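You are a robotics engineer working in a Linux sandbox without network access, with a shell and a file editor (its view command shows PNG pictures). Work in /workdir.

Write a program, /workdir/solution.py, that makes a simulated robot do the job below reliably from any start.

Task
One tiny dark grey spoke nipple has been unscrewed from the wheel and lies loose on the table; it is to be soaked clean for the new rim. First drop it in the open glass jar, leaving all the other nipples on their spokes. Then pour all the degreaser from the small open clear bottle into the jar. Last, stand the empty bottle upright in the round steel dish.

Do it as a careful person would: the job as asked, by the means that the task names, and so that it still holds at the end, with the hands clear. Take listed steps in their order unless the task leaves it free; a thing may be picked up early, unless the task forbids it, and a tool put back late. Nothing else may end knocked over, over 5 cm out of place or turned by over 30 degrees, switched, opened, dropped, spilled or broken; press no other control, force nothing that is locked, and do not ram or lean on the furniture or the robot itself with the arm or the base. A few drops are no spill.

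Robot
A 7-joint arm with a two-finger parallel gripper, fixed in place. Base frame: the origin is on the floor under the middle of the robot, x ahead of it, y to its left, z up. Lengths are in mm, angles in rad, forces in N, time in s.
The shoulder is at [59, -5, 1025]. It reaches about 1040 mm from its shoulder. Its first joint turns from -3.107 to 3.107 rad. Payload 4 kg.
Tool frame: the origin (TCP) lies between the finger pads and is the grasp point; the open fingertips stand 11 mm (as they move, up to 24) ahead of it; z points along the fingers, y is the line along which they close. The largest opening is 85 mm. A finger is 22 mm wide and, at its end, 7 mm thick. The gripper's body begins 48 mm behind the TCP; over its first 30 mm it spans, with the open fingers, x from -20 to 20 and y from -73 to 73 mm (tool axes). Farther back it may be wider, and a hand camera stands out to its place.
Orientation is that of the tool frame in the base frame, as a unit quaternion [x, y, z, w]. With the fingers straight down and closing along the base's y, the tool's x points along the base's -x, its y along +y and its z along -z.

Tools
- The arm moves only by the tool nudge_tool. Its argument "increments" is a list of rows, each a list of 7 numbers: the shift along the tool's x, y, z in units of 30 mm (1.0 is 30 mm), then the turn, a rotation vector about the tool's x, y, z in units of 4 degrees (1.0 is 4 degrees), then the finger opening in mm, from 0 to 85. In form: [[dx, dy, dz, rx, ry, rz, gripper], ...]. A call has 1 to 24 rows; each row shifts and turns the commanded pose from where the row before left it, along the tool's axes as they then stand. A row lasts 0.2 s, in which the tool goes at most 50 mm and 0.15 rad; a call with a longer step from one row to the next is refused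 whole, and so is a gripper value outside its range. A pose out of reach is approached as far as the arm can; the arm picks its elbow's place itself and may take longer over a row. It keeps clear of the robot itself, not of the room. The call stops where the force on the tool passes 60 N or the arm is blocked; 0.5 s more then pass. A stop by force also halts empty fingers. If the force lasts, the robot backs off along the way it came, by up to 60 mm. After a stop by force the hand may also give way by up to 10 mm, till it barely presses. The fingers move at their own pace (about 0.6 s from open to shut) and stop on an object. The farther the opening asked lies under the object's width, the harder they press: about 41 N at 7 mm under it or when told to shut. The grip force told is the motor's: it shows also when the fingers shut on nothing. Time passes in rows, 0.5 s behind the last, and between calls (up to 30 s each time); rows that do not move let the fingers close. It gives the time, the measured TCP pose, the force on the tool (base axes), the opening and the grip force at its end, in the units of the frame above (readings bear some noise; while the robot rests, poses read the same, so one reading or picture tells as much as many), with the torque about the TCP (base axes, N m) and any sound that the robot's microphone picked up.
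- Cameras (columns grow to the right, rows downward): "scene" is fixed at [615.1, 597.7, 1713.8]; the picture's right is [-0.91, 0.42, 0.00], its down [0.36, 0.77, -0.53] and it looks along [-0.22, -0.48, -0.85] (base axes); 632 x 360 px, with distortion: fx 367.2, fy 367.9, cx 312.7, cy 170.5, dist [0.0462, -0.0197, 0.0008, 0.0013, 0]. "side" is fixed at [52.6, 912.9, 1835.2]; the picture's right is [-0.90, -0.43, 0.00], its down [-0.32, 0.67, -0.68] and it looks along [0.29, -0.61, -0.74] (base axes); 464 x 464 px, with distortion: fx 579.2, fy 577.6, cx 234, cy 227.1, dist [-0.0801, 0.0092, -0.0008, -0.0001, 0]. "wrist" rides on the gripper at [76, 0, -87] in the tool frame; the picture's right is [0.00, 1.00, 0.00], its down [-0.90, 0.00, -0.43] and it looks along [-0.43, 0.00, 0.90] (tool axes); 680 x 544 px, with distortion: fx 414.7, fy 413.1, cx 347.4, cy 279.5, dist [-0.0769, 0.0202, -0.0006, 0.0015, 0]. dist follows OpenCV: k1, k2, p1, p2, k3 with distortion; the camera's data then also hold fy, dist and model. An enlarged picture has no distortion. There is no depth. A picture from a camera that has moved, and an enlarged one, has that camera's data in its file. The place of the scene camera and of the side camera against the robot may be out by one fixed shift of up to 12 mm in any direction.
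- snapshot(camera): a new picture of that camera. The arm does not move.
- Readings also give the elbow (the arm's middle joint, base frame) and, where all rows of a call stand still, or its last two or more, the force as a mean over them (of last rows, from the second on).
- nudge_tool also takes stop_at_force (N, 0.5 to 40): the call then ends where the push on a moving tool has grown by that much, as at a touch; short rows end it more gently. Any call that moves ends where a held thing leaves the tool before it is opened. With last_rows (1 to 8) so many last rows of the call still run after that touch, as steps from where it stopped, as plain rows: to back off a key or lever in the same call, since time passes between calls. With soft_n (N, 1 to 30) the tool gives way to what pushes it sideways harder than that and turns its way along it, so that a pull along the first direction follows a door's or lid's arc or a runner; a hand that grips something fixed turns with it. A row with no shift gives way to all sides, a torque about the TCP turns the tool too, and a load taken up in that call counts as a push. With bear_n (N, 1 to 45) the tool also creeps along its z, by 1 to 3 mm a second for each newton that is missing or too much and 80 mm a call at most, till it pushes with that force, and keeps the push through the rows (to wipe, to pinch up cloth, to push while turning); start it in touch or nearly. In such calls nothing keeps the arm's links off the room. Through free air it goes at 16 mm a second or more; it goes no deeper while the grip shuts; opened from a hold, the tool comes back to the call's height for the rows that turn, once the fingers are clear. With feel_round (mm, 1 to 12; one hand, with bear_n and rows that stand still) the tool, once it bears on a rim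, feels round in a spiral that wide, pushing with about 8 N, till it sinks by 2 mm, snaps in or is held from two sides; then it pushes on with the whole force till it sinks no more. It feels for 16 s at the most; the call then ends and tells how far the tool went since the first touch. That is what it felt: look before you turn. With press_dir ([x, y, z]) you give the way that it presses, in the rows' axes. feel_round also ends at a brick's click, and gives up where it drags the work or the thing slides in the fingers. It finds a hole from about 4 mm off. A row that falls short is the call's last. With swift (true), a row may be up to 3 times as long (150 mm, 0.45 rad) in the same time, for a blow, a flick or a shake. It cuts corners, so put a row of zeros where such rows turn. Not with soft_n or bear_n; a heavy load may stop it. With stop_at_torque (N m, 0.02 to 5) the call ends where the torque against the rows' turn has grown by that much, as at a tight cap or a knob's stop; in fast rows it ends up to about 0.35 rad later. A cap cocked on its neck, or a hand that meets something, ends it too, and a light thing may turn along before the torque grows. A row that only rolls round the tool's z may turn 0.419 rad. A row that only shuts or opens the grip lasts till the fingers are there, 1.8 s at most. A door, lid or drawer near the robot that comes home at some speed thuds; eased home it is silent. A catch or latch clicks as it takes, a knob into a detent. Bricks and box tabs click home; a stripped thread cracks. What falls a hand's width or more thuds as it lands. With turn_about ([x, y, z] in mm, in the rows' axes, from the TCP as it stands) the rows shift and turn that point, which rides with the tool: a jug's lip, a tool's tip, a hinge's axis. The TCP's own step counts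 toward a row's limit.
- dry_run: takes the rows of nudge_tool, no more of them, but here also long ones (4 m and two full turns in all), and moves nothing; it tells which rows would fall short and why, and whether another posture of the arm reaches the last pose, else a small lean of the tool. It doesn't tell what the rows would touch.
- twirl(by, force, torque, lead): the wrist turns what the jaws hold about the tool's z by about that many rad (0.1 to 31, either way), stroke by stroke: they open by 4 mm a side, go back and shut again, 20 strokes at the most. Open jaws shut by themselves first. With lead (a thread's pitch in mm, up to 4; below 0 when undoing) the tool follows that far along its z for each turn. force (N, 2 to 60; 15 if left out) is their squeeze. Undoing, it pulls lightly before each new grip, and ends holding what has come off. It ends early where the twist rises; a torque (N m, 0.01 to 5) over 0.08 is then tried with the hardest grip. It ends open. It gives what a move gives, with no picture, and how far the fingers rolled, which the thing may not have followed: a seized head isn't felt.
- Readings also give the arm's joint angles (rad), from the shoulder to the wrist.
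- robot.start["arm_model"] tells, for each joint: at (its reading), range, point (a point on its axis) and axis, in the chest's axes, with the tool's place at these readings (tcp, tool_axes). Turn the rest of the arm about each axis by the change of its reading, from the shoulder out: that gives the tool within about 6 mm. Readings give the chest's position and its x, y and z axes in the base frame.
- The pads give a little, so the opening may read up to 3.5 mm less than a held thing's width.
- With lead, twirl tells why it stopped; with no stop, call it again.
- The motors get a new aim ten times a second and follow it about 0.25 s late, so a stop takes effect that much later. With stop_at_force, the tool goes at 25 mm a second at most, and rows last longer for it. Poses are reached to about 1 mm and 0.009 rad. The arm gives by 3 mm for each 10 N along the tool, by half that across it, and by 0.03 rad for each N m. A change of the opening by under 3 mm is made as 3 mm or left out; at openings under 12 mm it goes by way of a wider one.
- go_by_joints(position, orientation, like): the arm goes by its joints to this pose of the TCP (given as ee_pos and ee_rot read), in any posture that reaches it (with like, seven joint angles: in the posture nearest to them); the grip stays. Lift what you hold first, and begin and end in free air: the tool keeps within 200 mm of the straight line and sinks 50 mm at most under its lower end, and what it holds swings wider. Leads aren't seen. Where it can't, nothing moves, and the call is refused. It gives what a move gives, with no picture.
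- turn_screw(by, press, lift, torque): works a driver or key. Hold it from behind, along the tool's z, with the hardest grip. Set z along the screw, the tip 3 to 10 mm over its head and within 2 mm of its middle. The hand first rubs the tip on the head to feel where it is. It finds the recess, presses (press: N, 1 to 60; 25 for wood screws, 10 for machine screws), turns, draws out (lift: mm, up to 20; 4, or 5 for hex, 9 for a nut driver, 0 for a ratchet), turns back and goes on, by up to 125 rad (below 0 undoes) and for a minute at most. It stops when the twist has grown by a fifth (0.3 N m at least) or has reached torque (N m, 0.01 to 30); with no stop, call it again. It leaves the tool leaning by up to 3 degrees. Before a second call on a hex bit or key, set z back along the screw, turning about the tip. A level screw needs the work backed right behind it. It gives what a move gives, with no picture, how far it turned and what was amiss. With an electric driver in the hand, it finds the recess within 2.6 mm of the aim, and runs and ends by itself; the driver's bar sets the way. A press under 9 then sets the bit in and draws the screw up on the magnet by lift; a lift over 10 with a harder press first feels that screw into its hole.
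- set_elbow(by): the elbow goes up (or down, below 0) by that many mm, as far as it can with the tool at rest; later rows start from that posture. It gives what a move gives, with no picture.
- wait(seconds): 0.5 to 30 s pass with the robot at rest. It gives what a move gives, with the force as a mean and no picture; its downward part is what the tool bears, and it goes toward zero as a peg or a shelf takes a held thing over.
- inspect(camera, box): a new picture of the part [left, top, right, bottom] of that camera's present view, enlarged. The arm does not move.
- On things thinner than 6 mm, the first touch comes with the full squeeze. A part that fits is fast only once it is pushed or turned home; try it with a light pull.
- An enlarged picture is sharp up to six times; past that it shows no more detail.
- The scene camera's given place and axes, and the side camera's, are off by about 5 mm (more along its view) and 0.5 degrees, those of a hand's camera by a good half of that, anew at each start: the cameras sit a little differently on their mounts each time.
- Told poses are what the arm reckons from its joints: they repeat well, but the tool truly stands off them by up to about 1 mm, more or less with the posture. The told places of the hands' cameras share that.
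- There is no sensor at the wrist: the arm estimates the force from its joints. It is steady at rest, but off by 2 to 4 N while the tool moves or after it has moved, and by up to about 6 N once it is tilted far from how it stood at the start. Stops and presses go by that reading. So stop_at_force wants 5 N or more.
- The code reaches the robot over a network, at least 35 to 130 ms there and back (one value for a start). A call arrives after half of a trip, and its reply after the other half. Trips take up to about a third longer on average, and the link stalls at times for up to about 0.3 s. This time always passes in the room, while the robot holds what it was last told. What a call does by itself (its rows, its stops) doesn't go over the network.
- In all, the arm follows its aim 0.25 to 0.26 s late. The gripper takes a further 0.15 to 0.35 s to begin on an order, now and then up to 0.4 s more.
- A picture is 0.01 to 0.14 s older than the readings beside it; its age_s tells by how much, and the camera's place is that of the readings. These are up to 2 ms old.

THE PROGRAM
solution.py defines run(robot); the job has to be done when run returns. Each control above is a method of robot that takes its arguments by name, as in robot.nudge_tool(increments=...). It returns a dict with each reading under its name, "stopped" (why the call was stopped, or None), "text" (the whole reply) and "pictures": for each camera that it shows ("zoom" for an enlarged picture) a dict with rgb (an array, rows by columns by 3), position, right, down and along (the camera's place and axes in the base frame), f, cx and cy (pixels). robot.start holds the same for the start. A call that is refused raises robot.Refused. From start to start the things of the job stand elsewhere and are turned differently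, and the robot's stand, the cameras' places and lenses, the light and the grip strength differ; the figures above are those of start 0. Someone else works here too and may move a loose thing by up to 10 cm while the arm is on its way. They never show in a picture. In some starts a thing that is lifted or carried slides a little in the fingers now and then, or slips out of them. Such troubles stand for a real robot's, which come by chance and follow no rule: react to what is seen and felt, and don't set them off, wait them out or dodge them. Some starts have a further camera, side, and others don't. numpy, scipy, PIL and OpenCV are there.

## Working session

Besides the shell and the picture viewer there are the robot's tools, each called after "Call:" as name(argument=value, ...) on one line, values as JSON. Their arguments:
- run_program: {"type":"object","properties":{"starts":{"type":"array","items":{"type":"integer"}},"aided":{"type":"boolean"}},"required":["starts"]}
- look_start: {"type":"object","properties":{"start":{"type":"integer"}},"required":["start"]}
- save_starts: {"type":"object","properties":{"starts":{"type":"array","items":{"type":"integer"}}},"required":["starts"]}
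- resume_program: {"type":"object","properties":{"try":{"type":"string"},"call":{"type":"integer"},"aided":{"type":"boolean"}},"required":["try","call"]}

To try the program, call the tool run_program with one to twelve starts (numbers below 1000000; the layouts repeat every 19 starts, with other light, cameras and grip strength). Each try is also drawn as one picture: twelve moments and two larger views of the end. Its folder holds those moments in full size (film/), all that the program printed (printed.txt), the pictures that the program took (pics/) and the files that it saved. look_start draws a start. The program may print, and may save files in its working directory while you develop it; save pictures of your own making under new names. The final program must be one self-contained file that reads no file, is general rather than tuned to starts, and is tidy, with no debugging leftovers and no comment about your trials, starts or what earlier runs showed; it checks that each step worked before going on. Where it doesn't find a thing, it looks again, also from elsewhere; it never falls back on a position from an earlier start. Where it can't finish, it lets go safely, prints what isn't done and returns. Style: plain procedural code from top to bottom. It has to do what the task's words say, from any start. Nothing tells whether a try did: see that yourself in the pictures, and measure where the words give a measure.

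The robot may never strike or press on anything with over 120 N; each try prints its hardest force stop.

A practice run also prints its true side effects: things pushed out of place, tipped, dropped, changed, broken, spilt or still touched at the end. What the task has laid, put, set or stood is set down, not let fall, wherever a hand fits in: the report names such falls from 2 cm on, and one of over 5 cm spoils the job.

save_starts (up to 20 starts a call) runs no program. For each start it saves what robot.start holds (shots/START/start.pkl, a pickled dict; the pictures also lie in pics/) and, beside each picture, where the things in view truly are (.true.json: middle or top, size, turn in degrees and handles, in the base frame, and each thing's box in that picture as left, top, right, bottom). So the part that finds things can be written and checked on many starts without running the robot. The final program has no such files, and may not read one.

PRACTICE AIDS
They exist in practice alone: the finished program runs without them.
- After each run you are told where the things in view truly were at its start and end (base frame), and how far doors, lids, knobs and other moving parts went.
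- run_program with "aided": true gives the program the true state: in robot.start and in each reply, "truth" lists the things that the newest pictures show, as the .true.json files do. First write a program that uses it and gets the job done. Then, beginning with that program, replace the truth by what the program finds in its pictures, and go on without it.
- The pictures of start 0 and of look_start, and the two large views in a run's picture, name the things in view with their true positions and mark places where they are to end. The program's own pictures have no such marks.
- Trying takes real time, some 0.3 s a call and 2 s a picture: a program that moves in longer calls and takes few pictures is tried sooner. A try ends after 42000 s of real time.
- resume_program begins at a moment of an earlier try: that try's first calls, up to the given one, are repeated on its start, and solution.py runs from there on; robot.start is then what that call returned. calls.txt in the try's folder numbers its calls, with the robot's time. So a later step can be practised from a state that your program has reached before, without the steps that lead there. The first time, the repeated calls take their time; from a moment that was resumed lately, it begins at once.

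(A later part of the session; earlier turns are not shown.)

```bash
cd /workdir && sed -n 481,1000p solution.py
```

```text
    count = np.arange(1, np.ceil(at[-1] / calls) + 3)
    pace = np.tile(np.minimum(3, np.minimum(count, count[::-1])), calls)
    poses = np.column_stack([np.interp(np.cumsum(pace) / pace.sum() * at[-1], at, column) for column in way.T])
    options = {'stop_at_force': touch} if touch else {}
    for part in np.split(poses, calls):
        arm.now = arm.robot.nudge_tool(increments=rows_through(arm, part), **options)
        arm.heading = part[-1, 3]
        check_grip(arm)
        miss = here(arm) - part[-1]
        if arm.now['stopped'] and touch:
            return True
        if arm.now['stopped'] or np.linalg.norm(miss[:3]) > 10 or np.linalg.norm(miss[3:]) > 5:
            raise Setback(f"the arm did not get there ({arm.now['stopped'] or 'out of reach'})")
    return False


def grip(arm, opening):
    arm.opening = opening
    arm.now = arm.robot.nudge_tool(increments=[[0, 0, 0, 0, 0, 0, opening]])


def let_go(arm, opening):
    arm.holding, arm.collar = None, None
    grip(arm, opening)


def check_grip(arm):
    """If the fingers have closed further than the held thing allows, it is to be sought below them."""
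    name = arm.holding
    if name and arm.now['width'] < HELD_WIDTH[name]:
        arm.places[name] = np.array([*here(arm)[:2], TABLE])
        let_go(arm, 85 if name == 'bottle' else 24)
        raise Setback(f'the {name} is not in the fingers')


def pause(arm, seconds):
    arm.now = arm.robot.wait(seconds=seconds)
    check_grip(arm)


def raise_elbow(arm):
    arm.now = arm.robot.set_elbow(by=300)
    check_grip(arm)


def withdraw(arm):
    """Bring the hand up over everything, and a held bottle back from its tilt."""
    pose = here(arm)
    if arm.holding == 'bottle':
        tilt = pose[4] - arm.collar[3]
        if tilt > 35:
            below = pose[:3] - pour_pose(np.zeros(3), pose[3], tilt, arm.collar)[:3]
            move(arm, *[pour_pose(below, pose[3], t, arm.collar) for t in np.arange(tilt, 45, -5)],
                 pour_pose(np.r_[below[:2], TABLE], pose[3], 45, arm.collar, high=True), speed=120)
        elif foot_place(arm)[2] < TABLE + CARRY - 10:
            move(arm, pose + [0, 0, TABLE + CARRY - foot_place(arm)[2], 0, 0], speed=100)
    elif pose[2] < TABLE + HOVER - 10:
        try:
            move(arm, pose_with(UP * 75, pose[:3], pose[3], pose[4]), speed=90)
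        finally:
            if here(arm)[2] < TABLE + HOVER - 10:
                move(arm, np.r_[here(arm)[:2], TABLE + HOVER, pose[3:]])


def best_heading(arm, target, opening, way, headings, preferred):
    """The heading at which the hand, on its `way(heading)`, stays clear of other things and at ease."""
    hand = hand_points(opening)

    def gap(heading):
        return min(30, *(clearance(pose, hand, arm.places, target) for pose in way(heading)))

    best = max(headings, key=lambda h: min(gap(h), 3 * gap(h) - 24) - 40 * max(map(strain, way(h)))
               - .1 * abs(h - preferred))
    if gap(best) < 0:
        raise Setback(f'there is no room for the hand at the {target}')
    return best


# ---------------------------------------------------------------- looking

def look(arm):
    reply = arm.robot.snapshot(camera='wrist')
    return prepare(reply['pictures']['wrist'], arm.shift, arm.now['width'], arm.collar)


def enlarge(arm, pic, point, size):
    """An enlarged picture of what lies round a point in the present view, `size` mm high."""
    rows, cols = pic['rgb'].shape[:2]
    half = np.array([1.25, 1]) * np.clip(size / 2 * pic['f'] / np.linalg.norm(point - pic['position']), 46, 200)
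    middle = np.clip(project(pic, point), half, [cols, rows] - half)
    reply = arm.robot.inspect(camera='wrist', box=[int(v) for v in (*(middle - half), *(middle + half))])
    return prepare(reply['pictures']['zoom'], arm.shift, arm.now['width'], arm.collar)


def calibrate(arm):
    """Learn from the open fingers where the camera truly sits."""
    score, shift = camera_shift(look(arm))
    if score > .5:
        arm.shift, arm.calibrated = shift, True


def survey(arm):
    """Look over the whole table, each time from other places, for the things and for nipple-like specks."""
    pitch, turn = ((79, 0), (88, 10), (68, -8))[arm.surveys % 3]
    arm.surveys += 1
    poses = [np.array([*(SHOULDER + ahead(heading + turn) * reach)[:2], TABLE + 335, heading + turn, pitch])
             for heading, reach in ((-32, 560), (-10, 530), (12, 530), (34, 560), (52, 600))]
    if bearing(here(arm)) > 20:
        poses.reverse()
    first = poses[0]
    arm.now = arm.robot.go_by_joints(position=first[:3].tolist(),
                                     orientation=Rotation.from_matrix(axes(first[3], first[4])).as_quat().tolist(),
                                     like=[float(np.radians(first[3])), .2, 0, 1.7, 0, .9, 0])
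    arm.heading = first[3]
    raise_elbow(arm)
    pics = []
    for pose in poses:
        move(arm, pose)
        if not arm.calibrated and arm.opening == 85:
            calibrate(arm)
        pics.append(look(arm))
    for name in CIRCLES:
        score, place = find_round(pics, name, WORK_AREA, 1.25, 1.5)
        if score > .3:
            arm.places[name] = place
    arm.specks = find_specks(pics, WORK_AREA, arm.places)


def in_dish(arm, place, reach):
    return 'dish' in arm.places and apart(place, arm.places['dish']) < reach


def sight(arm, pic, name):
    """Bring the place of the jar, dish or bottle up to date from a picture; False if it doesn't show."""
    last = arm.places[name]
    floors = (DISH_FLOOR, 0.) if name == 'bottle' and in_dish(arm, last, 60) else (0.,)
    score, place = best_of(find_round([pic], name, around(last, 125), 1., .5, floor) for floor in floors)
    if score < SEEN[name] * (.85 if apart(place, last) < 10 else 1):
        return False
    arm.places[name] = place
    return True


def view_poses(arm, name):
    """Poses to look at a thing from, the best first."""
    place = arm.places[name]
    top = place + UP * CIRCLES[name][0][1]
    if arm.holding != 'bottle':
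        distance = max(230, TABLE + 330 - top[2])
        return [view_pose(top, distance + more, bearing(place) + turn) for more, turn in ((0, 0), (70, 45), (70, -45))]
    poses = []
    for height, turn in ((400, 60), (460, 85)):
        heading = min(bearing(place) + turn, 110)
        poses += sorted((side_view_pose(top, height, heading, side, arm.collar) for side in (1, -1)), key=strain)
    return [pose for pose in poses if strain(pose) < 1]


def locate(arm, name):
    """Look at the jar, dish or bottle, from elsewhere if need be, and note what else shows. Gives the picture."""
    if name not in arm.places:
        survey(arm)
    for pose in view_poses(arm, name) if name in arm.places else []:
        move(arm, pose, speed=150 if arm.holding else 200)
        pic = watch_bottle(arm) if arm.holding == 'bottle' else look(arm)
        if sight(arm, pic, name):
            sight_others(arm, pic, name)
            return pic
    if arm.holding != 'bottle':
        arm.places.pop(name, None)
    raise Setback(f'the {name} was not found')


def sight_others(arm, pic, name):
    for other in CIRCLES.keys() & arm.places.keys() - {name, arm.holding}:
        sight(arm, pic, other)


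def expect(arm, pic, name):
    """Make sure that the thing which the hand is nearing is still about where it was."""
    last = arm.places[name]
    if not sight(arm, pic, name) or apart(last, arm.places[name]) > 15:
        raise Setback(f'the {name} is not where it was')


def watch_bottle(arm):
    """Take a picture, and follow in it how the bottle has slid in the fingers."""
    pic = look(arm)
    score, collar = fit_collar(pic, arm.collar, 42)
    if score > SEEN['collar'] and abs(collar[3] - arm.collar[3]) < 30:
        turn = 2 + 1.5 * np.linalg.norm((collar - arm.collar)[:3])       # a turn about the pads moves the collar
        arm.collar = np.array([*collar[:3], np.clip(collar[3], arm.collar[3] - turn, arm.collar[3] + turn)])
        pic['free'] = unhidden(pic, arm.now['width'], arm.collar)
    return pic


def watch_pour(arm):
    """Take a picture of the tilted bottle. As long as the jar's rim can show beside its neck, it must."""
    pic = watch_bottle(arm)
    if here(arm)[4] < 130 and find_round([pic], 'jar', around(arm.places['jar'], 7), 1., .12)[0] < .48:
        raise Setback('the jar is not under the lip')
    return pic


def foot_place(arm):
    p, R = tool(arm)
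    return p + R @ bottle_frame(arm.collar)[0]


def sight_nipple(arm, pic, near, ways):
    """Look closely for the loose nipple near a place, and note where and how it lies; False if it isn't there."""
    score, place, way = find_nipple(enlarge(arm, pic, near + UP * 7, 44), near, 14, 0., ways)
    known = 'nipple' in arm.places and apart(place, arm.places['nipple']) < 3
    if score < SEEN['nipple'] * (.6 if known else 1):
        return False
    arm.places['nipple'], arm.way = place, way
    return True


def visit_specks(arm):
    """Look closely at one speck after the other; True at the one that is the loose nipple."""
    while arm.specks:
        speck = arm.specks.pop(0)
        pose = view_pose(speck, 330, bearing(speck))
        if strain(pose) < 1:
            move(arm, pose)
            pic = look(arm)
            sight_others(arm, pic, 'nipple')
            if sight_nipple(arm, pic, speck, ANY_WAY):
                return True
    return False


def locate_nipple(arm):
    """Seek the loose nipple round where it last was, then all over the table; False if it is nowhere."""
    if 'nipple' in arm.places:
        last, pics = arm.places.pop('nipple'), []
        for turn in (-30, 30):
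            move(arm, view_pose(last, 350, bearing(last) + turn))
            pics.append(look(arm))
            sight_others(arm, pics[-1], 'nipple')
        arm.specks = find_specks(pics, around(last, 150), arm.places)[:2]
    if visit_specks(arm):
        return True
    survey(arm)
    return visit_specks(arm)


def nipple_in_jar(arm):
    """Look down into the jar, from up to three sides, for the nipple on its floor."""
    locate(arm, 'jar')
    jar = arm.places['jar']
    for pose in view_poses(arm, 'jar'):
        move(arm, pose)
        pic = enlarge(arm, look(arm), jar + UP * JAR_FLOOR, 110)
        pic['free'] *= silhouette(pic, [circle(jar + UP * JAR_RIM, UP, JAR_MOUTH - 2.5, 48)])
        score, place, _ = find_nipple(pic, jar, 44, JAR_FLOOR, ANY_WAY)
        if score > SEEN['nipple'] and apart(place, jar) < 47:
            return True
    return False


# ---------------------------------------------------------------- the job

def find_things(arm):
    for name in ('dish', 'jar', 'bottle'):
        locate(arm, name)


def take_nipple(arm):
    """Pinch the nipple from above; a lying one across its length, with the fingertips down on the table."""
    place, way, low = arm.places['nipple'], arm.way, FINGERTIP + 4
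    headings = list(bearing(place) + np.arange(-140, 141, 5))
    if way[1] == LYING:
        roomy = [h for h in headings if clearance(top_pose(place, h, low), hand_points(24), arm.places, 'nipple') > 6]
        headings = sorted(roomy or headings, key=lambda h: abs((h - way[0] + 90) % 180 - 90))[:4]
    heading = best_heading(arm, 'nipple', 24, lambda h: [top_pose(place, h, low)], headings, bearing(place))
    arm.opening = 24
    move(arm, top_pose(place, heading, HOVER))
    raise_elbow(arm)
    offset = np.zeros(3)
    for height in (HOVER, 60, low, low, low, low):
        goal = top_pose(here(arm)[:3] + offset, heading, height)
        if height == 60:
            move(arm, goal, speed=120)
        elif height == low and move(arm, goal, speed=25, touch=8):
            raise Setback('the fingers met something beside the nipple')
        pic = look(arm)
        if not sight_nipple(arm, pic, arm.places['nipple'], [way]) and height > low:
            raise Setback('the nipple is not as it was')
        offset = arm.places['nipple'] - pic['tool'][0]
        along, across, _ = offset @ axes(heading, 90)
        if height == low and abs(along) < 3 and abs(across) < .9:
            break
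    if way[1] == LYING:
        move(arm, top_pose(here(arm), heading, FINGERTIP - 8), speed=8, touch=7)
    grip(arm, 0)
    arm.holding, arm.lifted = 'nipple', True
    move(arm, top_pose(here(arm), heading, 50), speed=60)
    move(arm, top_pose(here(arm), heading, HOVER), speed=150)


def put_nipple_in_jar(arm):
    if not arm.holding:
        if not locate_nipple(arm):
            if arm.lifted and nipple_in_jar(arm):
                return
            if arm.dropped:
                print("The nipple does not show in the jar, but it was let go in its mouth and is not on the table.")
                return
            raise Setback('the loose nipple was not found')
        take_nipple(arm)
    locate(arm, 'jar')
    jar = arm.places['jar']
    heading = best_heading(arm, 'jar', 20, lambda h: [top_pose(jar, h, JAR_RIM)],
                           bearing(jar) + np.arange(-90, 91, 10), bearing(jar))
    move(arm, top_pose(jar, heading, HOVER), top_pose(jar, heading, JAR_RIM + 42), speed=120)
    expect(arm, look(arm), 'jar')
    jar = arm.places['jar']
    move(arm, top_pose(jar, heading, JAR_RIM + 35), top_pose(jar, heading, JAR_RIM), speed=80)
    let_go(arm, 20)
    arm.dropped = True
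    withdraw(arm)
    if not nipple_in_jar(arm):
        raise Setback('the nipple does not show in the jar')


def side_heading(arm, place, preferred):
    """The heading at which the hand takes a bottle at a place, or sets it there: always to the left, as it pours."""
    def way(heading):
        return [side_pose(place, heading, back, up) for back, up in ((0, 0), (35, 14), (70, 28), (70, 150))]

    return best_heading(arm, 'bottle', 85, way, np.arange(bearing(place) + 10, 121, 5), preferred)


def take_bottle(arm):
    """Take the bottle round its body, from the side, and lift it."""
    arm.opening = 85
    locate(arm, 'bottle')
    heading = side_heading(arm, arm.places['bottle'], bearing(arm.places['bottle']) + 70)
    raise_elbow(arm)
    for up in (150, 28):
        move(arm, side_pose(arm.places['bottle'], heading, 70, up))
        if up > 100:
            raise_elbow(arm)
        expect(arm, look(arm), 'bottle')
    arm.home = arm.places['bottle']
    move(arm, side_pose(arm.home, heading, 60, 24), side_pose(arm.home, heading), speed=80)
    score, collar = fit_collar(look(arm), fresh_collar(), 9)
    if score < SEEN['collar'] or np.linalg.norm((collar - fresh_collar())[:3]) > 8:
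        raise Setback('the bottle is not between the fingers')
    grip(arm, 45)
    arm.holding, arm.collar = 'bottle', collar
    for up, speed in ((15, 40), (CARRY, 100)):
        move(arm, side_pose(arm.home, heading, 0, up), speed=speed)
        watch_bottle(arm)
        renew_poor_grip(arm)


def renew_poor_grip(arm):
    """A bottle that has slid far in the fingers is stood back at its place, to be taken anew."""
    slide = arm.collar - fresh_collar()
    if np.linalg.norm(slide[:3]) > 16 or abs(slide[3]) > 14:
        set_down(arm, arm.home)
        raise Setback('the bottle slid in the fingers')


def set_down(arm, place):
    """Stand the held bottle on the table or the dish's floor, let go and draw back."""
    def over(up):
        return pose_with(bottle_frame(arm.collar)[0], place + UP * up, heading, max(arm.collar[3], 5))

    heading = here(arm)[3]
    if apart(foot_place(arm), place) > 40:
        heading = side_heading(arm, place, bearing(place) + 50)
        move(arm, over(CARRY), speed=150)
        raise_elbow(arm)
        watch_bottle(arm)
    pause(arm, .5)
    move(arm, over(min(45, foot_place(arm)[2] - place[2] + 5)), speed=100)
    watch_bottle(arm)
    move(arm, over(min(38, foot_place(arm)[2] - place[2])), over(-8), speed=14, touch=7)
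    watch_bottle(arm)
    foot = foot_place(arm)
    # A foot on the rim tips the light dish and ends only a little high: allow that only at a place seen twice.
    highest = 5 if apart(place, arm.tried) < 8 else 1.8
    arm.tried = place
    if not -5 < foot[2] - place[2] < highest or apart(foot, place) > 14 or abs(here(arm)[4] - arm.collar[3]) > 7:
        raise Setback('the bottle did not come to stand as it should')
    arm.places['bottle'] = np.array([foot[0], foot[1], place[2]])
    let_go(arm, 85)
    withdraw(arm)


def pour_degreaser(arm):
    """Tip the bottle forward over the jar, slowly and watching the rim, until it has run empty."""
    def pose(tilt, high=False):
        jar = arm.places['jar']
        return pour_pose(jar, bearing(jar) + 90 + swing * (tilt - 75), tilt, arm.collar, high)

    if not arm.holding:
        locate(arm, 'dish')
        locate(arm, 'jar')
        take_bottle(arm)
    locate(arm, 'jar')
    renew_poor_grip(arm)
    ease = {}
    for swing in (0, .2, .4, .6):
        ease[swing] = max(strain(pose(tilt)) for tilt in (45, 70, 90, 110, 135)) + .3 * swing
    swing = min(ease, key=ease.get)
    aside = pose(45, high=True)
    aside[:3] -= 80 * axes(aside[3], 0)[:, 1]
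    move(arm, aside, speed=100)
    raise_elbow(arm)
    expect(arm, watch_bottle(arm), 'jar')
    move(arm, pose(45, high=True), pose(45), speed=80)
    pic = watch_pour(arm)
    if arm.full_tint is None:
        arm.full_tint = bottle_tint(pic, arm.collar)
    for tilt in range(60, 136, 15):
        move(arm, pose(tilt - 10), pose(tilt - 5), pose(tilt), speed=28)
        if tilt < 120:
            watch_pour(arm)
    pause(arm, 4)
    move(arm, *[pose(tilt) for tilt in range(130, 44, -5)], speed=150)
    emptied = bottle_tint(watch_bottle(arm), arm.collar) < arm.full_tint - .012
    arm.pours += 1
    if not emptied and arm.pours < 2:
        raise Setback('the bottle does not look emptier')
    if not emptied:
        print('The bottle was upended over the jar twice, but its tint does not confirm that it is empty.')


def stand_bottle_in_dish(arm):
    if not arm.holding:
        locate(arm, 'bottle')
        if in_dish(arm, arm.places['bottle'], 32):
            return
        take_bottle(arm)
    locate(arm, 'dish')
    set_down(arm, arm.places['dish'] + UP * DISH_FLOOR)
    locate(arm, 'bottle')
    if not in_dish(arm, arm.places['bottle'], 32):
        raise Setback('the bottle does not stand in the dish')


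def give_up(arm):
    """Put back what the hand holds, and bring the hand clear."""
    withdraw(arm)
    if arm.holding == 'bottle':
        set_down(arm, arm.home)
    elif arm.holding == 'nipple':
        place, heading = arm.places['nipple'], bearing(arm.places['nipple'])
        move(arm, top_pose(place, heading, HOVER), top_pose(place, heading, 60), speed=120)
        move(arm, top_pose(place, heading, FINGERTIP + 4), speed=20, touch=7)
        let_go(arm, 24)
        withdraw(arm)


def persist(arm, step, attempts):
    """Try a step until it works, each time from free air; False if it never does."""
    for _ in range(attempts):
        try:
            withdraw(arm)
            step(arm)
            return True
        except (Setback, arm.robot.Refused) as trouble:
            print(f"{step.__name__.replace('_', ' ')}: {trouble}")
    return False


def run(robot):
    arm = SimpleNamespace(robot=robot, now=robot.start, heading=0., opening=85, holding=None, collar=None,
                          shift=np.zeros(3), calibrated=False, surveys=0, places={}, specks=[],
                          way=None, lifted=False, dropped=False, home=None, tried=np.zeros(3), full_tint=None, pours=0)
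    steps = [(survey, 'look over the table'),
             (find_things, 'find the jar, the bottle and the dish'),
             (put_nipple_in_jar, 'drop the loose nipple in the jar'),
             (pour_degreaser, 'pour the degreaser into the jar'),
             (stand_bottle_in_dish, 'stand the bottle in the dish')]
    for number, (step, _) in enumerate(steps):
        if not persist(arm, step, ATTEMPTS):
            persist(arm, give_up, 2)
            print('Not done:', '; '.join(words for _, words in steps[number:]))
            return
    print('Done: the nipple soaks in the jar and the empty bottle stands in the dish.')
```

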